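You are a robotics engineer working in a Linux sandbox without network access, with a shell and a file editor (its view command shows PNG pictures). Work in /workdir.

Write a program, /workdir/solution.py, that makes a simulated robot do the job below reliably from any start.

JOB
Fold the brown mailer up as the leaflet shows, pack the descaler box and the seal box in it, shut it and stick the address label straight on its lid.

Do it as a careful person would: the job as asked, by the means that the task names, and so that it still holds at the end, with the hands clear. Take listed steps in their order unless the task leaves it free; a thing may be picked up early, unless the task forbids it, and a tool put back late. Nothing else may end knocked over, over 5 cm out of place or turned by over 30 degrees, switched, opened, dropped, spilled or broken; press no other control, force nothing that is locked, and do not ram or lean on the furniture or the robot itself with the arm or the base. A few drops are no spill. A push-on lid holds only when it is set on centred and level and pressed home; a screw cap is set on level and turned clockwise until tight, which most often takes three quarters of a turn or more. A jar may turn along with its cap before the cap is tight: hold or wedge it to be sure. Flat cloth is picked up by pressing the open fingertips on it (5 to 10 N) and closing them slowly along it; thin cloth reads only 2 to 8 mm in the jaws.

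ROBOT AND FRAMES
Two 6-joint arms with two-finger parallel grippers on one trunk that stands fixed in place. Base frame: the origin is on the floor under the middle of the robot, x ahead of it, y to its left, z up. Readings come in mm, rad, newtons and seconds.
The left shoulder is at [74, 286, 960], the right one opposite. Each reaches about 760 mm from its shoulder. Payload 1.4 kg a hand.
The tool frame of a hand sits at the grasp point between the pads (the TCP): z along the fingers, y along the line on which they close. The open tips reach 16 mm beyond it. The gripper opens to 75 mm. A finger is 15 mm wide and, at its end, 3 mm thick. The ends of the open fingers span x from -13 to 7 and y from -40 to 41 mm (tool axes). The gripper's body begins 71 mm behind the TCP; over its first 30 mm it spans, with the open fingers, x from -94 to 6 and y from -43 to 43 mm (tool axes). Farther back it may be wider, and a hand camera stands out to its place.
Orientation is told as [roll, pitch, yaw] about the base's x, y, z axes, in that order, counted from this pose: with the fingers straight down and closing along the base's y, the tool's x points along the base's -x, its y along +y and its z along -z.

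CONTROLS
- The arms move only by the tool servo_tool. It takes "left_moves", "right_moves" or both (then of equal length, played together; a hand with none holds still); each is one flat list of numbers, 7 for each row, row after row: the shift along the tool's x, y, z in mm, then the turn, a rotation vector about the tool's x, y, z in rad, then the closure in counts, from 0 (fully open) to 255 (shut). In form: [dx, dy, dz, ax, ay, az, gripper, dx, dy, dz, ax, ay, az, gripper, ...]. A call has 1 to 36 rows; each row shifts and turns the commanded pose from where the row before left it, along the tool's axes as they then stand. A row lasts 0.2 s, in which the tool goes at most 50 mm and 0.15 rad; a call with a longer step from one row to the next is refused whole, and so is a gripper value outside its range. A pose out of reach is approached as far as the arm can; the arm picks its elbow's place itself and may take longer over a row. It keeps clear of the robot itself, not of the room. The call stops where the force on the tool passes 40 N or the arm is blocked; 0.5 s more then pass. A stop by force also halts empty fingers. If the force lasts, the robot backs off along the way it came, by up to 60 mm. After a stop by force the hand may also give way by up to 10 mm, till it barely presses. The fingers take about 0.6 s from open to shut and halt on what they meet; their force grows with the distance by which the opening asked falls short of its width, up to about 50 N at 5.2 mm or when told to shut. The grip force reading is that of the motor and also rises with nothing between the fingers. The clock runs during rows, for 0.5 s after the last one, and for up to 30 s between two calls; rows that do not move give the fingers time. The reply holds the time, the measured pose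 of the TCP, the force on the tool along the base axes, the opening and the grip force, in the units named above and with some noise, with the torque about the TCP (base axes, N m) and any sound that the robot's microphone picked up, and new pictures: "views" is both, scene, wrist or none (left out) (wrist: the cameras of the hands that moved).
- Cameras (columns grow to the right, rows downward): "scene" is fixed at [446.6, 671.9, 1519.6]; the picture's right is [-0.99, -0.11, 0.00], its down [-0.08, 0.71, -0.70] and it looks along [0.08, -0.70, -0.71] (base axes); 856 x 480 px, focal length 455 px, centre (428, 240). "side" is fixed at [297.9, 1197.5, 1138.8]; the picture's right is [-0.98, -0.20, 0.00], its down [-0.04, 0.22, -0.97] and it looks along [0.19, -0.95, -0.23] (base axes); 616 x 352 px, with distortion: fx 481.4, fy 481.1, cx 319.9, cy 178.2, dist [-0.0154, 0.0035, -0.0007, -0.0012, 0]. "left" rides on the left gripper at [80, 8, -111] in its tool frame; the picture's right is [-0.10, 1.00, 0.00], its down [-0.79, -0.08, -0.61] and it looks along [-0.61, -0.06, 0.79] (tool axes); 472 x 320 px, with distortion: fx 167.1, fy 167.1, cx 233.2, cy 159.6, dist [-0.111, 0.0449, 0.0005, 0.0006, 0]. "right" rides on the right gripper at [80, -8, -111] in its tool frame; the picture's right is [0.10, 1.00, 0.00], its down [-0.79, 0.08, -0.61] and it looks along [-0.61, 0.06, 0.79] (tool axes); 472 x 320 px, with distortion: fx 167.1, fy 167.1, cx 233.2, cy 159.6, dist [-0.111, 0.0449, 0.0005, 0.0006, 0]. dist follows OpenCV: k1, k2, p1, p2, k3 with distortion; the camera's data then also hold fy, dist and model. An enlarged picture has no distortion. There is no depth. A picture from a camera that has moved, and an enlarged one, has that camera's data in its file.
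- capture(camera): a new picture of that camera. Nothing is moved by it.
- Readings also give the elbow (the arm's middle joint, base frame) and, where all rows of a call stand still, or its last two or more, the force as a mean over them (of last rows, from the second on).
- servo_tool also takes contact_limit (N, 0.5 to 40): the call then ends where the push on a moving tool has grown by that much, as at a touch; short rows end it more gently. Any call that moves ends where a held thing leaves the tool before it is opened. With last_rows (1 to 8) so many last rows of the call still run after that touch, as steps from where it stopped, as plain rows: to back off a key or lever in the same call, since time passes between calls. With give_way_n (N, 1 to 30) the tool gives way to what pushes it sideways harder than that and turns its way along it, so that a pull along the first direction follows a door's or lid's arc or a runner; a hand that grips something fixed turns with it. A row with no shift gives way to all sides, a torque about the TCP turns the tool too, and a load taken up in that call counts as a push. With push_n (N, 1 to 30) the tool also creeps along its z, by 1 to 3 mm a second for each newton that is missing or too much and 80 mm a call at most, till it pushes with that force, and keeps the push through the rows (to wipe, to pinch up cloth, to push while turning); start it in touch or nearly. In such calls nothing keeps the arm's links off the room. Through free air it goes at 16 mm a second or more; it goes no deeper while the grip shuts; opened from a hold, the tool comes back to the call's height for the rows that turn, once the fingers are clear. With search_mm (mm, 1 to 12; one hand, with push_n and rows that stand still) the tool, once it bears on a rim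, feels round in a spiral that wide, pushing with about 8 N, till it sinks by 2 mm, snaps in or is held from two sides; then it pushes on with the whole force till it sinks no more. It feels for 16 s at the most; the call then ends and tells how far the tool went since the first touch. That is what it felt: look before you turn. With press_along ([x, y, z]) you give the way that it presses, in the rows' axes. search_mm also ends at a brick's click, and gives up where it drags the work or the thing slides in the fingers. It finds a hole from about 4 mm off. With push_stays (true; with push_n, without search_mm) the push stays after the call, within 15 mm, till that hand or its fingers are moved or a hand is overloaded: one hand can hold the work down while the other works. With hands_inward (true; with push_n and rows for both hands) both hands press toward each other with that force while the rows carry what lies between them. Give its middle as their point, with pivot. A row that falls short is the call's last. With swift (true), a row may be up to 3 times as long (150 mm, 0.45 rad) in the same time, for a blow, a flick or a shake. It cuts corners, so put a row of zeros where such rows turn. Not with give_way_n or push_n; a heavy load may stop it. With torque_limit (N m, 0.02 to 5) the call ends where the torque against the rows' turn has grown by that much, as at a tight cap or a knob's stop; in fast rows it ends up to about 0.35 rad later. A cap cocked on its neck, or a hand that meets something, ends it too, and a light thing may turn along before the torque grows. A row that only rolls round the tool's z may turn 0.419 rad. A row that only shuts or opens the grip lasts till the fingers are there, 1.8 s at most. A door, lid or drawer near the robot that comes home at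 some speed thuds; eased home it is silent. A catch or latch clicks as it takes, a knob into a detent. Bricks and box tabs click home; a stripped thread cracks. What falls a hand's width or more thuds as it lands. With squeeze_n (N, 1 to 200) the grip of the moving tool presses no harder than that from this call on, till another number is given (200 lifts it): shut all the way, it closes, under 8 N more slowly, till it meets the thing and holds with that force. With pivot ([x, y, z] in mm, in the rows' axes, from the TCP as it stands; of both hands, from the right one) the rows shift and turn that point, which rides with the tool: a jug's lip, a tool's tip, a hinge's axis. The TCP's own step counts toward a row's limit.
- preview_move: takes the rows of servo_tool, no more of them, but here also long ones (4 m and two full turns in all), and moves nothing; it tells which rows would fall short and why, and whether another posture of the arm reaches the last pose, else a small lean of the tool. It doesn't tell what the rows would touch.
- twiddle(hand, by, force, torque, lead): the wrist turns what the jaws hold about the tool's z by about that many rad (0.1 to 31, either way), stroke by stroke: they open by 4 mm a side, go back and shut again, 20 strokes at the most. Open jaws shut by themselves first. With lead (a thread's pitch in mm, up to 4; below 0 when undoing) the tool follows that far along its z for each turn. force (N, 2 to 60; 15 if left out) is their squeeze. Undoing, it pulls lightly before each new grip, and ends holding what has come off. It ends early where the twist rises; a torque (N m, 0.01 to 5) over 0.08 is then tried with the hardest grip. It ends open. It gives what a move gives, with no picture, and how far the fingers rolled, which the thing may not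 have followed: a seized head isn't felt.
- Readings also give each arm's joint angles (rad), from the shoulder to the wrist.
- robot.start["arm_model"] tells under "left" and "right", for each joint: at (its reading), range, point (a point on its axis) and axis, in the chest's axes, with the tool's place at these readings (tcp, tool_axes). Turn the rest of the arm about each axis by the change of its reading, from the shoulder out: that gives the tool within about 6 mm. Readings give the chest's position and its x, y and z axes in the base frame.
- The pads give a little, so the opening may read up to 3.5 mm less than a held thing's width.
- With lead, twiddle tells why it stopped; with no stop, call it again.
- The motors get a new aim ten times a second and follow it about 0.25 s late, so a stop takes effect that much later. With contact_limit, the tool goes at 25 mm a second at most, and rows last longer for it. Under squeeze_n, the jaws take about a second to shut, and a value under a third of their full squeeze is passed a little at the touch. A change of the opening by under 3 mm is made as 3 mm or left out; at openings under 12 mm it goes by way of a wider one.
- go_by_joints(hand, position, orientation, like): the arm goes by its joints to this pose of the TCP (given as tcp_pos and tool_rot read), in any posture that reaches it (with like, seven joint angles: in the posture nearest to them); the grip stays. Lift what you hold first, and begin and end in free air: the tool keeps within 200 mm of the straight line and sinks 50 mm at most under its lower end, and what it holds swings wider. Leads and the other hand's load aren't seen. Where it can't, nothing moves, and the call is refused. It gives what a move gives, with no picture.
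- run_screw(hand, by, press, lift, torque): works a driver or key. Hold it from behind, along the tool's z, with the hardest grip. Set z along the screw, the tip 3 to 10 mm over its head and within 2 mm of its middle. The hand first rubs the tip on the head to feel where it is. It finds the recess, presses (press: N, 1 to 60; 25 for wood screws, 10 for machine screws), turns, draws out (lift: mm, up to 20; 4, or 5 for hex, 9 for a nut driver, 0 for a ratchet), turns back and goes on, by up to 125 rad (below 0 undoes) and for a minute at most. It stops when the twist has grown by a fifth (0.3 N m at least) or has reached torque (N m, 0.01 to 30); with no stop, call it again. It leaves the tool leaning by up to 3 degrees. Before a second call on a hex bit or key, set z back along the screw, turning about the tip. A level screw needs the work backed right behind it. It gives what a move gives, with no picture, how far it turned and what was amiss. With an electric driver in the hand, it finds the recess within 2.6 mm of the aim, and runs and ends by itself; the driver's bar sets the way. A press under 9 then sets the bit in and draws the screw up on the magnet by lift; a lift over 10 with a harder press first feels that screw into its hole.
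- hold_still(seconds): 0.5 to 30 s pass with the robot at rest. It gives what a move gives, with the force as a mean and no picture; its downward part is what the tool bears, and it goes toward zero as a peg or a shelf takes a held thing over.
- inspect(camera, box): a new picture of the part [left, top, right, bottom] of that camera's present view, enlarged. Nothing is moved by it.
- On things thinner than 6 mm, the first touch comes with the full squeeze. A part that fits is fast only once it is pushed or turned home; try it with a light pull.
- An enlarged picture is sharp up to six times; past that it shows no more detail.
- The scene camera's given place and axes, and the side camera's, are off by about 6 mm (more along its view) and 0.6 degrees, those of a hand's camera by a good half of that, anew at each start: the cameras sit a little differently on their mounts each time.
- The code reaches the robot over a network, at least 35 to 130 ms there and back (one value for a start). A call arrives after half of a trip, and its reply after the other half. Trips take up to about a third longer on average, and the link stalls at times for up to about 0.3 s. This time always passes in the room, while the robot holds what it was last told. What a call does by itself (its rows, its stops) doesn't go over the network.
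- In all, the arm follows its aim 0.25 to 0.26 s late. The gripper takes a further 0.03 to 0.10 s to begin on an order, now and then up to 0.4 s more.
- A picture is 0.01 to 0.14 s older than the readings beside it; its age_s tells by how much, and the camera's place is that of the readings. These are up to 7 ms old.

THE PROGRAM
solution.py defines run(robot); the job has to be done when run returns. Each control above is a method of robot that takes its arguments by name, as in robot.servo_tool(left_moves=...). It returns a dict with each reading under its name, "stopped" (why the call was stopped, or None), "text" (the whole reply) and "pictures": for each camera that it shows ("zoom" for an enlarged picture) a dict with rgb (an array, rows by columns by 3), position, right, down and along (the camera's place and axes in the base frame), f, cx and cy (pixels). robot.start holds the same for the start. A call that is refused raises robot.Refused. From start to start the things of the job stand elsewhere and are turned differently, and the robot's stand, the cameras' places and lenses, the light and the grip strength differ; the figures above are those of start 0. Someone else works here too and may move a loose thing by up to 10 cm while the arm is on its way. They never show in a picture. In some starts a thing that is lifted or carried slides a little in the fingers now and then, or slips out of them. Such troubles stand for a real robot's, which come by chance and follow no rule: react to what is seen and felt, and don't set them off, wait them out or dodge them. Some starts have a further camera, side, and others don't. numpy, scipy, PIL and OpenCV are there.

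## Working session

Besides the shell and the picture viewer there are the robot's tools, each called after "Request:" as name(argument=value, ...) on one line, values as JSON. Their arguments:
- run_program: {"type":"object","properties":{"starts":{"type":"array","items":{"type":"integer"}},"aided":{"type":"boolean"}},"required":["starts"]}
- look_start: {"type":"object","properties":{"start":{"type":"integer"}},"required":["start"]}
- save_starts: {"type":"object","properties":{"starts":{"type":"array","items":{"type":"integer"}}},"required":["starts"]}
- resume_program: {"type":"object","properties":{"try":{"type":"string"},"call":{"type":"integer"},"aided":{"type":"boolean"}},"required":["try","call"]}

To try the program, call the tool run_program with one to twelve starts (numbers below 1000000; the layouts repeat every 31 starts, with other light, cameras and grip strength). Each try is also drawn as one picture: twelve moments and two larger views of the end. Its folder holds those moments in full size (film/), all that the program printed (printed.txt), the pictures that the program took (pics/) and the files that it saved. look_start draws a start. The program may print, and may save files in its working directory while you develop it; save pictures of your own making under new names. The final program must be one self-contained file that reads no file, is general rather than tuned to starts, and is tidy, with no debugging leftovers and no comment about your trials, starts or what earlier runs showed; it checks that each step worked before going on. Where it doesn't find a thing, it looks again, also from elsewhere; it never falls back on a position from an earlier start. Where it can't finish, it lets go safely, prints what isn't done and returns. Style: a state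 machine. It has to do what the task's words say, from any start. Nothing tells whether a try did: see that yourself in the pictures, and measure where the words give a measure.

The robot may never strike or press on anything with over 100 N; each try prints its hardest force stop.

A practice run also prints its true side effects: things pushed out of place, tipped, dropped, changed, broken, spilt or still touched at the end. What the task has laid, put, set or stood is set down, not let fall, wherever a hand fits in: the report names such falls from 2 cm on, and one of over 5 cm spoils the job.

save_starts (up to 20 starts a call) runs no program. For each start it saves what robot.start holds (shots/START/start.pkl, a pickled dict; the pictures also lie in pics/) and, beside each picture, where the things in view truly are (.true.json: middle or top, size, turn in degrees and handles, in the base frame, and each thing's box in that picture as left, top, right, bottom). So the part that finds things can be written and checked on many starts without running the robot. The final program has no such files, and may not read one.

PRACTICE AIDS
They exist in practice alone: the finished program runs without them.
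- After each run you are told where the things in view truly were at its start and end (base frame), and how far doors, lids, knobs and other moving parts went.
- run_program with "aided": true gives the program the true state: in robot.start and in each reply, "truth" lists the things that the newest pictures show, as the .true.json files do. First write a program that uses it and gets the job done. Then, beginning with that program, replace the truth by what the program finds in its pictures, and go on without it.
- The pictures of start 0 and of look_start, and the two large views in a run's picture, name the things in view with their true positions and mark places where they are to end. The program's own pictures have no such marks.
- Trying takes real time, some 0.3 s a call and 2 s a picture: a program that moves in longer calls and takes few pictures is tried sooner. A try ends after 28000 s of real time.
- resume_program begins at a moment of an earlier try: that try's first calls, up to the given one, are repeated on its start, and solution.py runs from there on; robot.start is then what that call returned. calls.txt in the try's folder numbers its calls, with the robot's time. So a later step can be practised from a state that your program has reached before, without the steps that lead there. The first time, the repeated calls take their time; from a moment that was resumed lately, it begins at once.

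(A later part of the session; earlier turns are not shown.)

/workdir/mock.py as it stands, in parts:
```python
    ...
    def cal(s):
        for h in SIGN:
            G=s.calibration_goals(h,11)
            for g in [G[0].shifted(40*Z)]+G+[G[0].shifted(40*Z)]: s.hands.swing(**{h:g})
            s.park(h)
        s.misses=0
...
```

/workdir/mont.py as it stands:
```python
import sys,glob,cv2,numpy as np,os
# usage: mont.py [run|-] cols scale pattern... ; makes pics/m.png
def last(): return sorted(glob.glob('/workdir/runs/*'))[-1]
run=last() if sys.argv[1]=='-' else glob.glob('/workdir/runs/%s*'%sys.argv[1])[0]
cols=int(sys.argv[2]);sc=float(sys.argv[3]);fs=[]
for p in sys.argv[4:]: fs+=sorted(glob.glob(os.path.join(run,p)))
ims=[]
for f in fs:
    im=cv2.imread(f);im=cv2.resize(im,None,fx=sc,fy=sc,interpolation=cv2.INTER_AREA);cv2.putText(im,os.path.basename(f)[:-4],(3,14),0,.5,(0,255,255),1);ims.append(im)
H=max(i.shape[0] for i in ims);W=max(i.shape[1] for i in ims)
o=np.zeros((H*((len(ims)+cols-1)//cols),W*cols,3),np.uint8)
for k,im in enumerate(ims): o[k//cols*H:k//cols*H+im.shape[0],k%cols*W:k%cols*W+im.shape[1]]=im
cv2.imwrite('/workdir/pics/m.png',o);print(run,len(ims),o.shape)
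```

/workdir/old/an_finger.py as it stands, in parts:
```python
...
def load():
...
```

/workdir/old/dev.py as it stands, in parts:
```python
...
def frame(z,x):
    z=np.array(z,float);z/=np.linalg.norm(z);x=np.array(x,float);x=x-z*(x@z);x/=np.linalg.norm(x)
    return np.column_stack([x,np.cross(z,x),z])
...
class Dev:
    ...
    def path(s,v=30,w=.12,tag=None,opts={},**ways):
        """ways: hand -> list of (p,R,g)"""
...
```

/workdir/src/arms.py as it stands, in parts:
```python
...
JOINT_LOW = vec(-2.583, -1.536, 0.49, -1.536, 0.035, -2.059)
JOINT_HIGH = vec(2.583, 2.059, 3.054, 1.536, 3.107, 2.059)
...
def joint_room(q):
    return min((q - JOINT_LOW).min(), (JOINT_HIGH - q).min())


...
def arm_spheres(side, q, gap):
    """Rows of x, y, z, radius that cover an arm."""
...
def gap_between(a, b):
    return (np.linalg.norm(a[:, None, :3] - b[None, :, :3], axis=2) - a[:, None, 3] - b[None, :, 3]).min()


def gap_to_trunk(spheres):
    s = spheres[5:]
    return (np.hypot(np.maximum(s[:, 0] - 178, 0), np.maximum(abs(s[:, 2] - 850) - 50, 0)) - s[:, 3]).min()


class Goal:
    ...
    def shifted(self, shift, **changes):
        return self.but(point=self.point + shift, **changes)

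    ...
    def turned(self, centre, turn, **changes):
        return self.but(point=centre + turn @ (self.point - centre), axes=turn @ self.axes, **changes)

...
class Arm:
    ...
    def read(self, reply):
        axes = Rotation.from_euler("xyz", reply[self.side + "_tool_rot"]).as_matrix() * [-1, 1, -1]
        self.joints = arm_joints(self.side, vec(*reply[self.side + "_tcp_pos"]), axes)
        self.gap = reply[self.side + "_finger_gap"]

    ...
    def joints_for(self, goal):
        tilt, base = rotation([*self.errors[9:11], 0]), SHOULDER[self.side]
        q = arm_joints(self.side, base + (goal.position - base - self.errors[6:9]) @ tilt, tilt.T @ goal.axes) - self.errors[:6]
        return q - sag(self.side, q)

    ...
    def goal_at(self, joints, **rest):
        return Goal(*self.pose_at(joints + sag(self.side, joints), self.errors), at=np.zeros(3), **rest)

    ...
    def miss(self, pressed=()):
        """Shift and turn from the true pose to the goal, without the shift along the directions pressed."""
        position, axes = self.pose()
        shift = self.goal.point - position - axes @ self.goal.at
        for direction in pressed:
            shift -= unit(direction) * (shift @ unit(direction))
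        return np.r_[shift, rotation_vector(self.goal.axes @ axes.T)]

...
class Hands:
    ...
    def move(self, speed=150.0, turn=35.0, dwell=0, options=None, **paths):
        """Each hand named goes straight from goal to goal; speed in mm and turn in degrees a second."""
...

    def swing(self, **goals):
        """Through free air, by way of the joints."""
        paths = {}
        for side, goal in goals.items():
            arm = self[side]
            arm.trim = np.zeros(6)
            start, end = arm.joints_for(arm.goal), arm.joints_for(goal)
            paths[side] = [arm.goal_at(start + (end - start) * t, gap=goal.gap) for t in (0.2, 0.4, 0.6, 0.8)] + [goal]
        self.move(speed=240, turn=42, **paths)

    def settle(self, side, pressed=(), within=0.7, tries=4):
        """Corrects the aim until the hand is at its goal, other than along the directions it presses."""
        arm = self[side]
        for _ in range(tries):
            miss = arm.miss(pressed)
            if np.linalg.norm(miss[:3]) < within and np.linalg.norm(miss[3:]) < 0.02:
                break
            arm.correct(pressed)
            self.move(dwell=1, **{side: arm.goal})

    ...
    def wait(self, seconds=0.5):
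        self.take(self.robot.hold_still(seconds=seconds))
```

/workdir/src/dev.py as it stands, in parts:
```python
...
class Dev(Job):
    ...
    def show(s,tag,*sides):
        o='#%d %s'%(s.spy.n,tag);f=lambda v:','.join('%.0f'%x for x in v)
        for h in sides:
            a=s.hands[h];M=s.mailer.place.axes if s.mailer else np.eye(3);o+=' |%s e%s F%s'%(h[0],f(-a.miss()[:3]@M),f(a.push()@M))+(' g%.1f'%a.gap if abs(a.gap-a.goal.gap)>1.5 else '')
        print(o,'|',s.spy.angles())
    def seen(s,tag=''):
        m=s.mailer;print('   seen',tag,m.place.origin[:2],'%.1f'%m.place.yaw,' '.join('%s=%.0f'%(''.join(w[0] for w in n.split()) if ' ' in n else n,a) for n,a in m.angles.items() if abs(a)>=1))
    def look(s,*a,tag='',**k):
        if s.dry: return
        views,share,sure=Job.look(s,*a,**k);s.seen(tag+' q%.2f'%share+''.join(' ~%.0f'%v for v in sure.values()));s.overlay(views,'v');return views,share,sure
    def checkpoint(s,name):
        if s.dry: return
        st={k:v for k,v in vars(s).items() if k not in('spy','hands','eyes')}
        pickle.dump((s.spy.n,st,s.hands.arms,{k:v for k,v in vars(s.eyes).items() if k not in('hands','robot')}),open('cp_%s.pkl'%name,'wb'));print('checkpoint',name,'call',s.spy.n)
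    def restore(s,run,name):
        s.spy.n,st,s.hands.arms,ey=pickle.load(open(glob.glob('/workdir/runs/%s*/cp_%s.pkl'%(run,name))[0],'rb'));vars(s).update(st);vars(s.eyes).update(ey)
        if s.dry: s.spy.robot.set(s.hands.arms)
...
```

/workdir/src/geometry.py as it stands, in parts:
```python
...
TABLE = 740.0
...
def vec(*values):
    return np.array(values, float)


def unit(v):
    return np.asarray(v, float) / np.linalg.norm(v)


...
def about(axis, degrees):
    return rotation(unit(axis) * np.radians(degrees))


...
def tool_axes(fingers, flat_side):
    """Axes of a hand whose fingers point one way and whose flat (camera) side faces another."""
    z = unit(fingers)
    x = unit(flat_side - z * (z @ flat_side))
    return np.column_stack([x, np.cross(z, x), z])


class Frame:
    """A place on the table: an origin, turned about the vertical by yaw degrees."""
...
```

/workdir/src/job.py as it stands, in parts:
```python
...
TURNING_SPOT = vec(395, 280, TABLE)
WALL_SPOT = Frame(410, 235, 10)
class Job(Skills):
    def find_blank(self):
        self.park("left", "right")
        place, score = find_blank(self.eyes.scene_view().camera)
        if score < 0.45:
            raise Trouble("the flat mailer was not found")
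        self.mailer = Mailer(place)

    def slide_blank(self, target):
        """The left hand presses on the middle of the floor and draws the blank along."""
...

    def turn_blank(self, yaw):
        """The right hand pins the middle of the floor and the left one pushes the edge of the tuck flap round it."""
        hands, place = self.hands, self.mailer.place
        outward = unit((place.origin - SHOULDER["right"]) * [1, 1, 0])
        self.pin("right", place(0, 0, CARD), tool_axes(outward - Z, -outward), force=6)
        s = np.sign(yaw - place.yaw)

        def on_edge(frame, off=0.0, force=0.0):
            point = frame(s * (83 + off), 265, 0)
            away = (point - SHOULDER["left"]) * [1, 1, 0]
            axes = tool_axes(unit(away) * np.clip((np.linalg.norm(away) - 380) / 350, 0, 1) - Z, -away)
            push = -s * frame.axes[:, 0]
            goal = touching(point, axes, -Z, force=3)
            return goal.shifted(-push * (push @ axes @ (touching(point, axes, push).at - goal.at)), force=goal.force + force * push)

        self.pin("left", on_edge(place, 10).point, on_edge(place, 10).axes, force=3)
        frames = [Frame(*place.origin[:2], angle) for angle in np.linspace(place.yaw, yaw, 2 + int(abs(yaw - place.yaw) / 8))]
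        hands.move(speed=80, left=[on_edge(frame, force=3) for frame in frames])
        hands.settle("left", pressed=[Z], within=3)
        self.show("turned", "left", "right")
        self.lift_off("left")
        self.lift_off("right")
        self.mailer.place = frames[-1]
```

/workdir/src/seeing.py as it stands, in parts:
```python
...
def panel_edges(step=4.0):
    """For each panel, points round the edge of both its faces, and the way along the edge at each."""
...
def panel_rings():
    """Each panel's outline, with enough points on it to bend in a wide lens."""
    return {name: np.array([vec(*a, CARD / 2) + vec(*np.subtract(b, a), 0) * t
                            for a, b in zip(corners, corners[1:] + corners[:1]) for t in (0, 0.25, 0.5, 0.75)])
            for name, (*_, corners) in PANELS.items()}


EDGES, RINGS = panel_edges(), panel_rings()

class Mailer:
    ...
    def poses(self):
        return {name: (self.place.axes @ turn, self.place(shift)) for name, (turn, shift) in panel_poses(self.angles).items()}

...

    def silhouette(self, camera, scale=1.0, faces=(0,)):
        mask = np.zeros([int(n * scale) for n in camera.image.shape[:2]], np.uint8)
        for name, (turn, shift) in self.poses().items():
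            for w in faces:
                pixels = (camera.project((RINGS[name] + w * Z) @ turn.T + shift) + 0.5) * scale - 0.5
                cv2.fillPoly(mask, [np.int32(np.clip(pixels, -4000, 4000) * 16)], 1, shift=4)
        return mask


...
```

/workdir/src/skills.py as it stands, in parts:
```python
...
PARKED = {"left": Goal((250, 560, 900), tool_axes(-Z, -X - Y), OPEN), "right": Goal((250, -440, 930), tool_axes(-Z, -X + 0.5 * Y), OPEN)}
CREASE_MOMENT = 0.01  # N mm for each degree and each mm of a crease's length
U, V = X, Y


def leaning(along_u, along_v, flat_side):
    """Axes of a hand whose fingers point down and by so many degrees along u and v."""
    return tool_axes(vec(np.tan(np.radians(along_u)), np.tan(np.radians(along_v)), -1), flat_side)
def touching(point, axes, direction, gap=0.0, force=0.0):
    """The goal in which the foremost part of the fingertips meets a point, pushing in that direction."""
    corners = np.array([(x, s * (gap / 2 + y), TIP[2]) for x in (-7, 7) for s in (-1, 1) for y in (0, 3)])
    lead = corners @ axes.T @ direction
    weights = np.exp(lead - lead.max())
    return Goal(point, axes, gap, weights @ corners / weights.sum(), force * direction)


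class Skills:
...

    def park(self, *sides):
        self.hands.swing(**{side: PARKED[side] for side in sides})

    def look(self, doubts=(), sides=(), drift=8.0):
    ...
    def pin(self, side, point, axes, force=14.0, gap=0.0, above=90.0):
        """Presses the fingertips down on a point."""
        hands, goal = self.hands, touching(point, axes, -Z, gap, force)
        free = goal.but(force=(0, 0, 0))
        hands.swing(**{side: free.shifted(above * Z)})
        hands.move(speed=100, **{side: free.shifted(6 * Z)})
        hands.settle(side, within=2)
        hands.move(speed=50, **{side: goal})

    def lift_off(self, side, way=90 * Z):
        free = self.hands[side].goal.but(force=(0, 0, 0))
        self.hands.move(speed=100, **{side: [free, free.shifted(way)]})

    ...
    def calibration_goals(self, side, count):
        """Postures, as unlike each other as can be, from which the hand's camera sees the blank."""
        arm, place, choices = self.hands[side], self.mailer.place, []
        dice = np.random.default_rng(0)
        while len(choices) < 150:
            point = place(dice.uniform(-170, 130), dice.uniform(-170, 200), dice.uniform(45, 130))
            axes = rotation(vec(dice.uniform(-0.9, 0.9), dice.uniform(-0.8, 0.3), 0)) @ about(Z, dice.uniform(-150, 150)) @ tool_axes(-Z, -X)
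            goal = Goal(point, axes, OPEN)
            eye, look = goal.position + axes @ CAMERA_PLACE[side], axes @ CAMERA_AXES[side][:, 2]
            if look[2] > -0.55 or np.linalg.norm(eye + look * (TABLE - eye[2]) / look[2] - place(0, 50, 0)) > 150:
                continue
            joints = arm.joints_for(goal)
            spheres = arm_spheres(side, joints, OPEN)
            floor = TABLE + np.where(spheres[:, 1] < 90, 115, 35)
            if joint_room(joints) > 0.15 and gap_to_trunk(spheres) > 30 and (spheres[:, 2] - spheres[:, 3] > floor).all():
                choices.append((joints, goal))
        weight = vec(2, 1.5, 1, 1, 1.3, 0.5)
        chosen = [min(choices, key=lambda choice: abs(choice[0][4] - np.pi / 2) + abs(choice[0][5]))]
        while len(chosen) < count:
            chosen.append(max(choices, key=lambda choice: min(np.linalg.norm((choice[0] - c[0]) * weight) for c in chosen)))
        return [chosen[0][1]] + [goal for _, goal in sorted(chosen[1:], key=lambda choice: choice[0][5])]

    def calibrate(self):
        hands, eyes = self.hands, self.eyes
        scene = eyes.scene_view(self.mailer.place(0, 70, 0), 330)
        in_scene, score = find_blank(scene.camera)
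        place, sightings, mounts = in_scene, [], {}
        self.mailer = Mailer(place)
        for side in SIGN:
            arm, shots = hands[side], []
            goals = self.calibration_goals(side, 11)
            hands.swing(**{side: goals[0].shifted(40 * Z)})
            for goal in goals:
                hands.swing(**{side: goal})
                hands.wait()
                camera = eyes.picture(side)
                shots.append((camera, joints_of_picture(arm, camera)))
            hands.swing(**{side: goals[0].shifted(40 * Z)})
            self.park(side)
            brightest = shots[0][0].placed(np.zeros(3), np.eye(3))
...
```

```bash
cd /workdir && python3 - <<'EOF'
s=open('src/job.py').read()
i=s.index('    def turn_blank')
s=s[:i]+'''    def turn_blank(self, yaw, spot, way):
        """The right hand pins the middle of the floor and the left one pushes a spot of the blank's edge round it."""
        hands, place = self.hands, self.mailer.place
        outward = unit((place.origin - SHOULDER["right"]) * [1, 1, 0])
        self.pin("right", place(0, 0, CARD), tool_axes(1.15 * outward - Z, -outward), force=6)

        def on_edge(frame, off=0.0, force=0.0):
            point, push = frame(spot - off * way), frame.axes @ way
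            away = (point - SHOULDER["left"]) * [1, 1, 0]
            axes = tool_axes(unit(away) * np.clip((np.linalg.norm(away) - 380) / 350, 0, 1) - Z, -away)
            goal = touching(point, axes, -Z, force=3)
            return goal.shifted(-push * (push @ axes @ (touching(point, axes, push).at - goal.at)), force=goal.force + force * push)

        self.pin("left", on_edge(place, 10).point, on_edge(place, 10).axes, force=3)
        frames = [Frame(*place.origin[:2], angle) for angle in np.linspace(place.yaw, yaw, 2 + int(abs(yaw - place.yaw) / 8))]
        hands.move(speed=80, left=[on_edge(frame, force=3) for frame in frames])
        hands.settle("left", pressed=[Z], within=3)
        self.show("turned", "left", "right")
        self.lift_off("left")
        self.lift_off("right")
        self.park("left", "right")
        self.mailer.place = frames[-1]
'''
open('src/job.py','w').write(s)
s=open('src/skills.py').read()
s=s.replace("free.shifted(above * Z)","free.shifted(above * unit(Z - axes[:, 2]))")
s=s.replace("""    def lift_off(self, side, way=90 * Z):
        free = self.hands[side].goal.but(force=(0, 0, 0))
""","""    def lift_off(self, side, way=None):
        free = self.hands[side].goal.but(force=(0, 0, 0))
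        way = 90 * unit(Z - free.axes[:, 2]) if way is None else way
""")
s=s.replace("hands.swing(**{side: goals[0].shifted(40 * Z)})","hands.swing(**{side: goals[0].shifted(-40 * goals[0].axes[:, 2])})")
s=s.replace("chosen = [min(choices, key=lambda choice: abs(choice[0][4] - np.pi / 2) + abs(choice[0][5]))]","chosen = [min(choices, key=lambda choice: abs(choice[0][4] - np.pi / 2) + abs(choice[0][5]) - 2 * joint_room(choice[0]))]")
open('src/skills.py','w').write(s)
EOF
cat > solution.py <<'EOF'
import sys; sys.path.insert(0,'/workdir/src')
from dev import *
@experiment
def run(d):
    d.find_blank();d.seen();d.show('found')
    d.slide_blank(TURNING_SPOT);d.show('slid');d.park('left')
    d.calibrate();d.seen();d.show('cal');print(np.median(d.misses),np.max(d.misses))
    if d.mailer.place.yaw<-85: d.turn_blank(-70,vec(-205,57,0),-V);d.look(drift=20)
    d.turn_blank(WALL_SPOT.yaw,vec(83,265,0),-U);d.look(drift=20);d.show('turned')
    d.slide_blank(WALL_SPOT.origin);d.park('left');d.look(drift=20);d.show('slid')
    d.checkpoint('A')
EOF
for n in 0 17 26 23 9; do python3 mock.py $n; done
```

```text
MOCK run 7 {'right trunk': -22}
mock done
mock done
mock done
MOCK pin 42 {'left board': -15}
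MOCK pin 44 {'left board': -15}
MOCK slide_blank 22 {'left board': -10}
mock done
mock done
```

```bash
cd /workdir && python3 - <<'EOF'
s=open('src/arms.py').read()
i=s.index('    def swing(self');j=s.index('    def settle(')
s=s[:i]+s[j:]
open('src/arms.py','w').write(s)
s=open('src/skills.py').read()
s=s.replace('''    def park(self, *sides):
        self.hands.swing(**{side: PARKED[side] for side in sides})
''','''    def clearance(self, side, joints, gap, things):
        """The least distance of an arm from the robot, the table, the things on the board and the spheres given."""
        spheres = arm_spheres(side, joints, gap)
        beside_board = np.hypot(np.maximum(spheres[:, 1] - 30, 0), np.maximum(spheres[:, 2] - TABLE - 90, 0))
        return min(gap_to_trunk(spheres), gap_between(spheres, things),
                   (np.minimum(spheres[:, 2] - TABLE, beside_board) - spheres[:, 3]).min())

    def swing(self, side, goal):
        """Takes a hand through free air, by way of the joints, with the least detour that keeps it clear."""
        arm, other = self.hands[side], self.hands[OTHER[side]]
        things = arm_spheres(other.side, other.joints + other.errors[:6], other.gap)
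        if self.mailer:
            things = np.vstack([things, self.mailer.spheres()])
        start, end, share = arm.joints_for(arm.goal), arm.joints_for(goal), np.linspace(0, 1, 13)[:, None]
        gap, best = max(arm.gap, goal.gap), (-np.inf, None)
        for detour in DETOURS:
            path = start + (end - start) * share + np.sin(np.pi * share) * detour * [-SIGN[side], 1, 1, 1, 1, 1]
            path[1:-1] = np.clip(path[1:-1], JOINT_LOW + 0.08, JOINT_HIGH - 0.08)
            gaps = np.array([self.clearance(side, joints + arm.errors[:6], gap, things) for joints in path])
            spare = (gaps - np.minimum(20, np.minimum(gaps[0] + 60 * share, gaps[-1] + 60 * (1 - share))[:, 0] - 3)).min()
            best = max(best, (spare, path), key=lambda pair: pair[0])
            if spare >= 0:
                break
        arm.trim = np.zeros(6)
        count = 2 if abs(end - start).max() < 0.9 else 1
        self.hands.move(speed=240, turn=42, **{side: [arm.goal_at(joints, gap=goal.gap) for joints in best[1][count:-1:count]] + [goal]})

    def park(self, *sides):
        for side in sides:
            self.swing(side, PARKED[side])
''')
import re
s=re.sub(r'hands\.swing\(\*\*\{side: (.*)\}\)',r'self.swing(side, \1)',s)
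s=s.replace("U, V = X, Y\n","""U, V = X, Y
OTHER = {"left": "right", "right": "left"}
DETOURS = sorted((vec(aside, -lift, fold, lift - fold, 0, 0) for aside in (0, 0.3, 0.6) for lift in (0, 0.15, 0.3, 0.5, 0.75)
                  for fold in (0, 0.35, -0.3)), key=np.linalg.norm)
""")
open('src/skills.py','w').write(s)
s=open('src/seeing.py').read()
s=s.replace("EDGES, RINGS = panel_edges(), panel_rings()",'''def panel_grids(step=14.0):
    """Points spread over each panel."""
    grid = np.mgrid[-240:240:step, -130:310:step].reshape(2, -1).T
    return {name: np.vstack([RINGS[name]] + [vec(*p, CARD / 2) for p in grid if cv2.pointPolygonTest(np.float32(corners), p, False) > 0])
            for name, (*_, corners) in PANELS.items()}


EDGES, RINGS = panel_edges(), panel_rings()
GRIDS = panel_grids()''')
s=s.replace("    def silhouette(self",'''    def spheres(self):
        points = np.vstack([GRIDS[name] @ turn.T + shift for name, (turn, shift) in self.poses().items()])
        return np.c_[points, np.full(len(points), 3.0)]

    def silhouette(self''')
open('src/seeing.py','w').write(s)
s=open('mock.py').read()
s=s.replace("for g in [G[0].shifted(40*Z)]+G+[G[0].shifted(40*Z)]: s.hands.swing(**{h:g})","for g in G: s.swing(h,g)")
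open('mock.py','w').write(s)
s=open('src/skills.py').read()
s=s.replace("            self.swing(side, goals[0].shifted(-40 * goals[0].axes[:, 2]))\n","")
open('src/skills.py','w').write(s)
EOF
grep -n "swing" src/*.py; for n in 0 17 26 23 9; do python3 mock.py $n; done
```

```text
src/arms.py:44:    swing = np.arccos(np.clip(-z @ across, -1, 1))
src/arms.py:49:    y0 = (np.sin(pitch) * out + np.cos(pitch) * Z) * np.cos(swing) + across * np.sin(swing)
src/arms.py:50:    return vec(heading, lift, elbow + ELBOW_BEND, pitch - lift - elbow - ELBOW_BEND, swing, np.arctan2(x @ y0, x @ x0))
src/skills.py:39:    def swing(self, side, goal):
src/skills.py:61:            self.swing(side, PARKED[side])
src/skills.py:72:        self.swing(side, free.shifted(above * unit(Z - axes[:, 2])))
src/skills.py:92:        self.swing(side, beside.shifted(80 * Z))
src/skills.py:142:                self.swing(side, goal)mock done
mock done
mock done
MOCK pin 73 {'left board': -15}
MOCK pin 75 {'left board': -15}
MOCK slide_blank 22 {'left board': -10}
mock done
mock done
```

Request:
run_program(starts=[0,17,26,9], aided=true)

```text
start 0: the program ran to its end; ended at 250 s after 133 calls; force stops 0; side effects: none; picture: runs/021_start0/film.png
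truly, at the start (base frame, mm): brown mailer middle [424.0, 115.0, 741.0], turned -84.0 degrees; descaler box middle [561.0, -416.0, 762.0], turned -17.0 degrees; brown mailer inside top [428.0, 115.0, 743.0], turned -84.0 degrees; seal box middle [586.0, -335.0, 761.0], turned -17.0 degrees; address label middle [616.0, -241.0, 827.0], turned -17.0 degrees; brown mailer right front ear middle [345.0, -16.0, 741.0], turned to -0.0 degrees (shut 90.0, open 0.0); brown mailer front wall middle [332.0, 106.0, 741.0], turned to 0.0 degrees (shut 90.0, open 0.0); brown mailer right outer wall middle [437.0, -15.0, 741.0], turned to 0.0 degrees (shut 90.0, open 0.0); brown mailer right wall top middle [440.0, -49.0, 741.0], turned to 0.0 degrees (shut 90.0, open 0.0); brown mailer left front ear middle [321.0, 228.0, 741.0], turned to -0.0 degrees (shut 90.0, open 0.0); brown mailer right inner wall middle [443.0, -84.0, 741.0], turned to 0.0 degrees (shut 90.0, open 0.0); brown mailer left outer wall middle [412.0, 244.0, 741.0], turned to 0.0 degrees (shut 90.0, open 0.0); brown mailer right back ear middle [527.0, 2.0, 741.0], turned to 0.0 degrees (shut 90.0, open 0.0); brown mailer back wall middle [517.0, 124.0, 741.0], turned to -0.0 degrees (shut 90.0, open 0.0); brown mailer left wall top middle [408.0, 279.0, 741.0], turned to 0.0 degrees (shut 90.0, open 0.0); brown mailer left inner wall middle [405.0, 313.0, 741.0], turned to 0.0 degrees (shut 90.0, open 0.0)
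truly, at the end (base frame, mm): brown mailer middle [393.0, 232.0, 741.0], turned -13.0 degrees; descaler box middle [561.0, -416.0, 762.0], turned -17.0 degrees; brown mailer inside top [394.0, 236.0, 743.0], turned -13.0 degrees; seal box middle [586.0, -335.0, 761.0], turned -17.0 degrees; address label middle [616.0, -241.0, 827.0], turned -17.0 degrees; brown mailer left lid wing middle [326.0, 437.0, 742.0], turned to 0.0 degrees (shut 90.0, open 0.0); brown mailer tuck flap middle [453.0, 498.0, 742.0], turned to -0.0 degrees (shut 90.0, open 0.0); brown mailer left back ear middle [294.0, 348.0, 742.0], turned to 0.0 degrees (shut 90.0, open 0.0); brown mailer lid middle [434.0, 412.0, 742.0], turned to 0.0 degrees (shut 90.0, open 0.0); brown mailer left inner wall middle [199.0, 275.0, 741.0], turned to 0.0 degrees (shut 90.0, open 0.0); brown mailer back wall middle [414.0, 323.0, 741.0], turned to -0.0 degrees (shut 90.0, open 0.0); brown mailer left wall top middle [233.0, 268.0, 742.0], turned to -0.0 degrees (shut 90.0, open 0.0); brown mailer left outer wall middle [267.0, 260.0, 742.0], turned to 0.0 degrees (shut 90.0, open 0.0); brown mailer right lid wing middle [542.0, 389.0, 742.0], turned to 0.0 degrees (shut 90.0, open 0.0); service pack board middle [595.0, -306.0, 746.0], turned -17.0 degrees; brown mailer left front ear middle [254.0, 169.0, 742.0], turned to 0.0 degrees (shut 90.0, open 0.0)
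truly, parts that move: brown mailer right front ear turns from 90 (shut) to 0 (open) degrees: -0 at the start, -0 to -0 on the way, 0 at the end; brown mailer front wall turns from 90 (shut) to 0 (open) degrees: 0 at the start, 0 to 0 on the way, 0 at the end; brown mailer right outer wall turns from 90 (shut) to 0 (open) degrees: 0 at the start, 0 to 0 on the way, 0 at the end; brown mailer right wall top turns from 90 (shut) to 0 (open) degrees: 0 at the start, 0 to 0 on the way, -0 at the end; brown mailer left front ear turns from 90 (shut) to 0 (open) degrees: -0 at the start, -0 to -0 on the way, 0 at the end; brown mailer right inner wall turns from 90 (shut) to 0 (open) degrees: 0 at the start, 0 to 0 on the way, 0 at the end; brown mailer left outer wall turns from 90 (shut) to 0 (open) degrees: 0 at the start, -0.2 to 0 on the way, 0 at the end; brown mailer right back ear turns from 90 (shut) to 0 (open) degrees: 0 at the start, 0 to 0 on the way, 0 at the end
   seen  [427. 122.] -84.7 
#3 found | 424,115,741 y-84 
#13 slid | 395,251,742 y-90 
   seen  [396.3 249.1] -90.7 
#83 cal | 395,251,742 y-90 
1.2480071242234532 3.1120729772703233
#100 turned |l e2,-6,0 F-1,-1,-4 |r e-3,-3,1 F-1,0,-7 | 372,241,741 y-75 
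   seen  q0.89 [373.  238.8] -75.5 
#118 turned |l e3,-10,1 F4,3,-4 |r e-2,1,1 F-1,0,-7 | 328,215,741 y-14 
   seen  q0.87 [328.1 212.6] -14.8 
#123 turned | 328,214,741 y-14 
   seen  q0.91 [394.2 229.5] -13.2 
#133 slid | 393,232,741 y-13 
checkpoint A call 133

start 17: the program ran to its end; ended at 256 s after 138 calls; force stops 0; side effects: none; picture: runs/021_start17/film.png
truly, at the start (base frame, mm): brown mailer middle [316.0, 205.0, 741.0], turned -138.0 degrees; descaler box middle [379.0, -149.0, 762.0], turned -100.0 degrees; brown mailer inside top [319.0, 202.0, 743.0], turned -138.0 degrees; seal box middle [463.0, -163.0, 761.0], turned -100.0 degrees; address label middle [559.0, -180.0, 827.0], turned -100.0 degrees; brown mailer back wall middle [379.0, 136.0, 741.0], turned to -0.0 degrees (shut 90.0, open 0.0); brown mailer right outer wall middle [220.0, 118.0, 741.0], turned to 0.0 degrees (shut 90.0, open 0.0); brown mailer right back ear middle [287.0, 55.0, 741.0], turned to 0.0 degrees (shut 90.0, open 0.0); brown mailer right wall top middle [194.0, 95.0, 741.0], turned to 0.0 degrees (shut 90.0, open 0.0); brown mailer front wall middle [254.0, 274.0, 741.0], turned to 0.0 degrees (shut 90.0, open 0.0); brown mailer right front ear middle [164.0, 191.0, 741.0], turned to -0.0 degrees (shut 90.0, open 0.0); brown mailer right lid wing middle [359.0, -7.0, 741.0], turned to 0.0 degrees (shut 90.0, open 0.0); brown mailer right inner wall middle [168.0, 72.0, 741.0], turned to 0.0 degrees (shut 90.0, open 0.0); brown mailer lid middle [440.0, 68.0, 741.0], turned to 0.0 degrees (shut 90.0, open 0.0); brown mailer left outer wall middle [413.0, 292.0, 741.0], turned to 0.0 degrees (shut 90.0, open 0.0); brown mailer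 left back ear middle [468.0, 219.0, 741.0], turned to 0.0 degrees (shut 90.0, open 0.0)
truly, at the end (base frame, mm): brown mailer middle [361.0, 229.0, 742.0], turned -9.0 degrees; descaler box middle [379.0, -149.0, 762.0], turned -100.0 degrees; brown mailer inside top [362.0, 233.0, 743.0], turned -9.0 degrees; seal box middle [463.0, -163.0, 761.0], turned -100.0 degrees; address label middle [559.0, -180.0, 827.0], turned -100.0 degrees; brown mailer left lid wing middle [282.0, 430.0, 742.0], turned to 0.0 degrees (shut 90.0, open 0.0); brown mailer tuck flap middle [405.0, 498.0, 742.0], turned to -0.0 degrees (shut 90.0, open 0.0); brown mailer lid middle [391.0, 411.0, 742.0], turned to 0.0 degrees (shut 90.0, open 0.0); brown mailer left back ear middle [255.0, 339.0, 742.0], turned to 0.1 degrees (shut 90.0, open 0.0); brown mailer back wall middle [376.0, 321.0, 742.0], turned to -0.0 degrees (shut 90.0, open 0.0); brown mailer right lid wing middle [500.0, 394.0, 742.0], turned to 0.1 degrees (shut 90.0, open 0.0); brown mailer left wall top middle [198.0, 255.0, 742.0], turned to -0.0 degrees (shut 90.0, open 0.0); brown mailer left outer wall middle [233.0, 250.0, 742.0], turned to 0.0 degrees (shut 90.0, open 0.0); brown mailer left inner wall middle [165.0, 261.0, 742.0], turned to -0.0 degrees (shut 90.0, open 0.0); brown mailer right back ear middle [497.0, 300.0, 742.0], turned to 0.1 degrees (shut 90.0, open 0.0); service pack board middle [492.0, -168.0, 746.0], turned -100.0 degrees
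truly, parts that move: brown mailer back wall turns from 90 (shut) to 0 (open) degrees: -0 at the start, -0 to -0 on the way, -0 at the end; brown mailer right outer wall turns from 90 (shut) to 0 (open) degrees: 0 at the start, 0 to 0 on the way, 0 at the end; brown mailer right back ear turns from 90 (shut) to 0 (open) degrees: 0 at the start, 0 to 0.1 on the way, 0.1 at the end; brown mailer right wall top turns from 90 (shut) to 0 (open) degrees: 0 at the start, 0 to 0 on the way, -0 at the end; brown mailer front wall turns from 90 (shut) to 0 (open) degrees: 0 at the start, 0 to 0 on the way, 0 at the end; brown mailer right front ear turns from 90 (shut) to 0 (open) degrees: -0 at the start, -0 to -0 on the way, 0 at the end; brown mailer right lid wing turns from 90 (shut) to 0 (open) degrees: 0 at the start, 0 to 0.1 on the way, 0.1 at the end; brown mailer right inner wall turns from 90 (shut) to 0 (open) degrees: 0 at the start, 0 to 0 on the way, 0 at the end
   seen  [317.7 191.4] -137.7 
#3 found | 316,205,741 y-138 
#11 slid | 379,277,741 y-142 
   seen  [378.  277.9] -141.9 
#81 cal | 379,277,741 y-142 
0.870875419089804 2.56911743558382
#98 turned |l e7,-1,-0 F-0,-2,-4 |r e-0,2,1 F-2,-1,-8 | 295,273,742 y-91 
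   seen  q0.93 [293.6 273.8] -90.9 
#121 turned |l e-1,-4,0 F2,-1,-3 |r e2,-1,1 F-2,1,-8 | 237,256,741 y-11 
   seen  q0.46 [277.8 262.1] 12.4 
#126 turned | 237,256,742 y-11 
   seen  q0.91 [361.2 228.8] -9.3 
#138 slid | 361,229,742 y-9 
checkpoint A call 138

start 26: the program ran to its end; ended at 196 s after 110 calls; force stops 0; side effects: none; picture: runs/021_start26/film.png
truly, at the start (base frame, mm): brown mailer middle [346.0, 263.0, 741.0], turned -36.0 degrees; descaler box middle [313.0, -269.0, 762.0], turned -20.0 degrees; brown mailer inside top [349.0, 266.0, 743.0], turned -36.0 degrees; seal box middle [342.0, -189.0, 761.0], turned -20.0 degrees; address label middle [375.0, -97.0, 827.0], turned -20.0 degrees; label feeder middle [388.0, -61.0, 789.0], turned -20.0 degrees; service pack board middle [352.0, -161.0, 746.0], turned -20.0 degrees; brown mailer front wall middle [291.0, 188.0, 741.0], turned to 0.0 degrees (shut 90.0, open 0.0); brown mailer right front ear middle [390.0, 117.0, 741.0], turned to -0.0 degrees (shut 90.0, open 0.0); brown mailer right outer wall middle [451.0, 186.0, 741.0], turned to 0.0 degrees (shut 90.0, open 0.0); brown mailer left front ear middle [194.0, 262.0, 741.0], turned to -0.0 degrees (shut 90.0, open 0.0); brown mailer right wall top middle [479.0, 165.0, 741.0], turned to 0.0 degrees (shut 90.0, open 0.0); brown mailer left outer wall middle [242.0, 340.0, 741.0], turned to 0.0 degrees (shut 90.0, open 0.0); brown mailer right inner wall middle [507.0, 145.0, 741.0], turned to 0.0 degrees (shut 90.0, open 0.0); brown mailer back wall middle [402.0, 338.0, 741.0], turned to -0.0 degrees (shut 90.0, open 0.0); brown mailer left wall top middle [214.0, 361.0, 741.0], turned to 0.0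 degrees (shut 90.0, open 0.0)
truly, at the end (base frame, mm): brown mailer middle [407.0, 232.0, 742.0], turned 7.0 degrees; descaler box middle [313.0, -269.0, 762.0], turned -20.0 degrees; brown mailer inside top [407.0, 236.0, 743.0], turned 7.0 degrees; seal box middle [342.0, -189.0, 761.0], turned -20.0 degrees; address label middle [375.0, -97.0, 827.0], turned -20.0 degrees; brown mailer tuck flap middle [375.0, 502.0, 741.0], turned to -0.0 degrees (shut 90.0, open 0.0); brown mailer left lid wing middle [276.0, 403.0, 742.0], turned to 0.0 degrees (shut 90.0, open 0.0); brown mailer lid middle [386.0, 415.0, 742.0], turned to 0.0 degrees (shut 90.0, open 0.0); brown mailer left back ear middle [275.0, 309.0, 742.0], turned to 0.0 degrees (shut 90.0, open 0.0); brown mailer right lid wing middle [495.0, 429.0, 742.0], turned to 0.0 degrees (shut 90.0, open 0.0); brown mailer back wall middle [396.0, 325.0, 742.0], turned to -0.0 degrees (shut 90.0, open 0.0); service pack board middle [352.0, -161.0, 746.0], turned -20.0 degrees; brown mailer left outer wall middle [278.0, 217.0, 742.0], turned to 0.0 degrees (shut 90.0, open 0.0); brown mailer right back ear middle [518.0, 338.0, 742.0], turned to 0.0 degrees (shut 90.0, open 0.0); brown mailer left wall top middle [243.0, 213.0, 742.0], turned to -0.0 degrees (shut 90.0, open 0.0); brown mailer left inner wall middle [209.0, 209.0, 742.0], turned to -0.0 degrees (shut 90.0, open 0.0)
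truly, parts that move: brown mailer front wall turns from 90 (shut) to 0 (open) degrees: 0 at the start, 0 to 0 on the way, 0 at the end; brown mailer right front ear turns from 90 (shut) to 0 (open) degrees: -0 at the start, -0 to -0 on the way, 0 at the end; brown mailer right outer wall turns from 90 (shut) to 0 (open) degrees: 0 at the start, 0 to 0 on the way, 0 at the end; brown mailer left front ear turns from 90 (shut) to 0 (open) degrees: -0 at the start, -0 to -0 on the way, 0 at the end; brown mailer right wall top turns from 90 (shut) to 0 (open) degrees: 0 at the start, 0 to 0 on the way, 0 at the end; brown mailer left outer wall turns from 90 (shut) to 0 (open) degrees: 0 at the start, 0 to 0 on the way, 0 at the end; brown mailer right inner wall turns from 90 (shut) to 0 (open) degrees: 0 at the start, 0 to 0 on the way, -0 at the end; brown mailer back wall turns from 90 (shut) to 0 (open) degrees: -0 at the start, -0 to -0 on the way, -0 at the end
   seen  [372.1 259.9] -36.6 
#3 found | 346,263,741 y-36 
#10 slid | 366,279,741 y-35 
   seen  [364.3 284.1] -34.6 
#80 cal | 366,279,741 y-35 
1.2027811069462095 2.9691648875497028
#93 turned |l e-3,-3,2 F-2,-1,-5 |r e-1,1,3 F-0,1,-7 | 339,267,741 y4 
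   seen  q0.77 [337.3 273.4] 4.6 
#98 turned | 339,267,741 y4 
   seen  q0.87 [406.  238.3] 6.9 
#110 slid | 407,232,742 y7 
checkpoint A call 110

start 9: the program ran to its end; ended at 158 s after 88 calls; force stops 0; side effects: sp box is still touched; picture: runs/021_start9/film.png
truly, at the start (base frame, mm): brown mailer middle [477.0, 306.0, 741.0], turned -79.0 degrees; descaler box middle [486.0, -86.0, 762.0], turned -118.0 degrees; brown mailer inside top [480.0, 306.0, 743.0], turned -79.0 degrees; seal box middle [561.0, -125.0, 761.0], turned -118.0 degrees; address label middle [648.0, -171.0, 827.0], turned -118.0 degrees; brown mailer right front ear middle [409.0, 168.0, 741.0], turned to -0.0 degrees (shut 90.0, open 0.0); brown mailer front wall middle [385.0, 288.0, 741.0], turned to 0.0 degrees (shut 90.0, open 0.0); brown mailer right outer wall middle [501.0, 178.0, 741.0], turned to 0.0 degrees (shut 90.0, open 0.0); brown mailer right wall top middle [508.0, 144.0, 741.0], turned to 0.0 degrees (shut 90.0, open 0.0); brown mailer right inner wall middle [514.0, 110.0, 741.0], turned to 0.0 degrees (shut 90.0, open 0.0); brown mailer left front ear middle [364.0, 409.0, 741.0], turned to -0.0 degrees (shut 90.0, open 0.0); brown mailer right back ear middle [590.0, 203.0, 741.0], turned to 0.0 degrees (shut 90.0, open 0.0); brown mailer left outer wall middle [452.0, 433.0, 741.0], turned to 0.0 degrees (shut 90.0, open 0.0); brown mailer back wall middle [568.0, 323.0, 741.0], turned to -0.0 degrees (shut 90.0, open 0.0); brown mailer left wall top middle [446.0, 467.0, 741.0], turned to 0.0 degrees (shut 90.0, open 0.0)
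truly, at the end (base frame, mm): brown mailer middle [430.0, 273.0, 741.0], turned -75.0 degrees; descaler box middle [486.0, -86.0, 762.0], turned -118.0 degrees; brown mailer inside top [434.0, 274.0, 743.0], turned -75.0 degrees; seal box middle [561.0, -125.0, 761.0], turned -118.0 degrees; address label middle [648.0, -171.0, 827.0], turned -118.0 degrees; brown mailer front wall middle [340.0, 250.0, 742.0], turned to 0.0 degrees (shut 90.0, open 0.0); brown mailer back wall middle [520.0, 297.0, 742.0], turned to 0.0 degrees (shut 90.0, open 0.0); brown mailer right lid wing middle [638.0, 214.0, 742.0], turned to 0.0 degrees (shut 90.0, open 0.0); brown mailer right outer wall middle [463.0, 148.0, 742.0], turned to 0.0 degrees (shut 90.0, open 0.0); brown mailer left outer wall middle [397.0, 399.0, 742.0], turned to 0.0 degrees (shut 90.0, open 0.0); brown mailer tuck flap middle [693.0, 343.0, 741.0], turned to 0.0 degrees (shut 90.0, open 0.0); brown mailer lid middle [608.0, 320.0, 742.0], turned to -0.0 degrees (shut 90.0, open 0.0); brown mailer right front ear middle [373.0, 131.0, 742.0], turned to 0.0 degrees (shut 90.0, open 0.0); brown mailer right back ear middle [550.0, 178.0, 742.0], turned to 0.0 degrees (shut 90.0, open 0.0); brown mailer left front ear middle [310.0, 368.0, 742.0], turned to 0.0 degrees (shut 90.0, open 0.0); brown mailer left back ear middle [487.0, 415.0, 742.0], turned to 0.0 degrees (shut 90.0, open 0.0)
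truly, parts that move: brown mailer right front ear turns from 90 (shut) to 0 (open) degrees: -0 at the start, -0 to -0 on the way, 0 at the end; brown mailer front wall turns from 90 (shut) to 0 (open) degrees: 0 at the start, 0 to 0 on the way, 0 at the end; brown mailer right outer wall turns from 90 (shut) to 0 (open) degrees: 0 at the start, 0 to 0 on the way, 0 at the end; brown mailer right wall top turns from 90 (shut) to 0 (open) degrees: 0 at the start, 0 to 0 on the way, 0 at the end; brown mailer right inner wall turns from 90 (shut) to 0 (open) degrees: 0 at the start, 0 to 0 on the way, -0 at the end; brown mailer left front ear turns from 90 (shut) to 0 (open) degrees: -0 at the start, -0 to -0 on the way, 0 at the end; brown mailer right back ear turns from 90 (shut) to 0 (open) degrees: 0 at the start, 0 to 0 on the way, 0 at the end; brown mailer left outer wall turns from 90 (shut) to 0 (open) degrees: 0 at the start, 0 to 0 on the way, 0 at the end
   seen  [455.4 325.2] -79.7 
#3 found | 477,306,741 y-79 
#12 slid | 430,273,742 y-75 
   seen  [422.5 273. ] -75.4 
#82 cal | 430,273,742 y-75 
1.4140778749070027 3.6577142542138485
TROUBLE the left hand cannot reach [703. 247. 746.] ['File "solution.py", line 9, in run', 'File "/workdir/src/job.py", line 40, in turn_blank', 'File "/workdir/src/skills.py", line 73, in pin']
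#87 trouble |l e3,-1,3 F0,0,-1 |r e-3,3,3 F0,-0,-7 | 430,273,741 y-75
```

```bash
cd /workdir && ls runs/021_start17/film runs/021_start17 | head -40; python3 mont.py 021_start17 2 0.75 'film/*_0[89]*' 'film/*_10*' 2>&1 | tail -1
```

```text
runs/021_start17:
calls.txt
cp_A.pkl
film
film.png
log.pkl
ov_0103_v0.png
ov_0126_v0.png
ov_0138_v0.png
pics
printed.txt
solution.py

runs/021_start17/film:
00_0s.png
01_12s.png
02_28s.png
03_47s.png
04_70s.png
05_93s.png
06_105s.png
07_125s.png
08_151s.png
09_183s.png
10_219s.png
11_256s.png
/workdir/runs/021_start17 1 (300, 960, 3)
```

```bash
cd /workdir && python3 mont.py 021_start17 2 1 'film/09*' 'film/10*' 'ov_0126*' 'ov_0138*'
```

```text
/workdir/runs/021_start17 4 (960, 1712, 3)
```

View /workdir/pics/m.png

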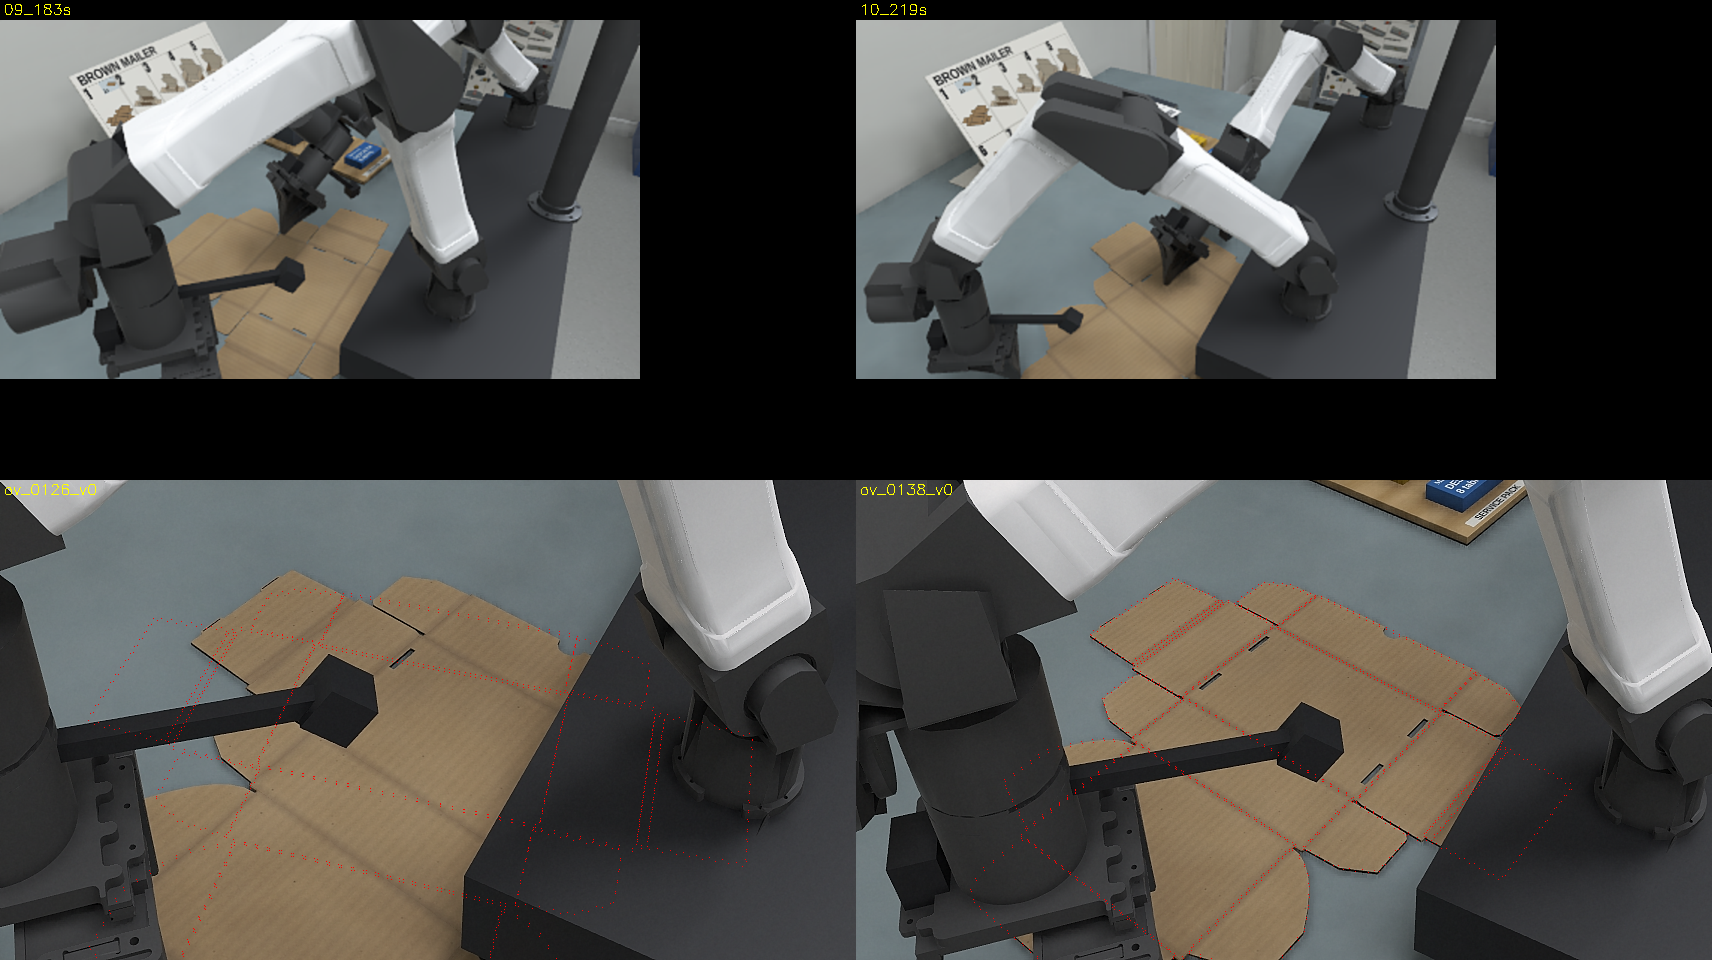

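```bash
cd /workdir && python3 -c "
import pickle,numpy as np
np.set_printoptions(precision=2,suppress=True,linewidth=200)
for i in range(40):
    s=pickle.load(open(f'shots/{i}/start.pkl','rb'));p=s['pictures']['scene'];P=np.array(p['position']);a=np.array(p['along']);print(i,P.round().astype(int),(P+a*(740-P[2])/a[2])[:2].round().astype(int),round(p['f']),end=' | ')
"
```

```text
0 [ 447  672 1520] [531 -93] 455 | 1 [-283 -752 1718] [518 156] 659 | 2 [ 107  703 1525] [514 114] 471 | 3 [ 512  796 1504] [503  16] 470 | 4 [-357 -684 1648] [586 199] 659 | 5 [ 150  940 1854] [609  79] 659 | 6 [ 498  627 1620] [ 566 -157] 481 | 7 [ 415 -830 1467] [473  92] 659 | 8 [ 260  607 1771] [644 146] 472 | 9 [ 197  715 1591] [643 162] 438 | 10 [ -33 -628 1913] [440 147] 631 | 11 [-154  758 2304] [465  -8] 659 | 12 [ 200  764 1457] [598  91] 441 | 13 [ -16  440 1679] [465  13] 516 | 14 [ 287  638 1594] [544  24] 425 | 15 [ 188  543 1664] [399 -37] 404 | 16 [ 383  806 1368] [498 -64] 515 | 17 [  21  750 1351] [405  20] 620 | 18 [ 867 -577 1456] [410  38] 496 | 19 [ 280 -659 1597] [526 200] 659 | 20 [ 215  766 1562] [552 138] 466 | 21 [ 196 -616 1600] [459  -3] 468 | 22 [ 332 -522 1707] [511 126] 587 | 23 [ 217  496 1548] [655 -36] 464 | 24 [ 290  737 1447] [490 -28] 480 | 25 [-479  803 1650] [558  44] 659 | 26 [-224 -682 2322] [443 208] 659 | 27 [  57  912 1386] [362  91] 631 | 28 [ 195  832 1430] [553  89] 435 | 29 [   9 -679 1956] [382  55] 659 | 30 [ 135 -574 1656] [380  87] 442 | 31 [ 313  640 1527] [563 -61] 443 | 32 [-143 1324 1861] [556  -7] 659 | 33 [-507 -869 2020] [548 191] 659 | 34 [ 526  852 1435] [491   0] 483 | 35 [ 482  777 1549] [522  68] 448 | 36 [ 364  771 1574] [575  36] 511 | 37 [ 207  999 1659] [ 651 -163] 659 | 38 [ 238  627 1474] [ 509 -104] 460 | 39 [ 532  848 1608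] [543  67] 450 | 
```

```bash
cd /workdir && cat > solution.py <<'EOF'
import sys; sys.path.insert(0,'/workdir/src')
from dev import *
@experiment
def run(d):
    d.restore('021_start0','A');H=d.hands;P=d.mailer.place
    for F,gap,dx in((8,0,25),(14,0,-25),(4,0,25)):
        d.pin('left',P(0,0,CARD),tool_axes(-Z,-X),force=F,gap=gap);d.show('pin %d'%F,'left');g=H['left'].goal
        for k in(1,2,3):
            H.move(speed=60,left=g.shifted(dx*k*X));d.show('drag','left')
        H.wait(3);d.show('wait','left')
        d.lift_off('left');d.look(drift=40,sides=['left']);P=d.mailer.place
    for F,spot,ax in((8,(130,0),-P.axes[:,0]),(8,(0,0),-P.axes[:,0])):
        P=d.mailer.place
        d.pin('left',P(*spot,CARD),tool_axes(-Z,ax),force=F,gap=75);d.show('pin2 %d'%F,'left');g=H['left'].goal
        H.settle('left',pressed=[Z]);print(np.degrees(H['left'].miss()[3:]))
        H.move(left=g.turned(g.point,about(Z,15)));d.show('turn','left')
        d.lift_off('left');d.look(drift=20,sides=['left'])
EOF
```

```text
(no output)
```

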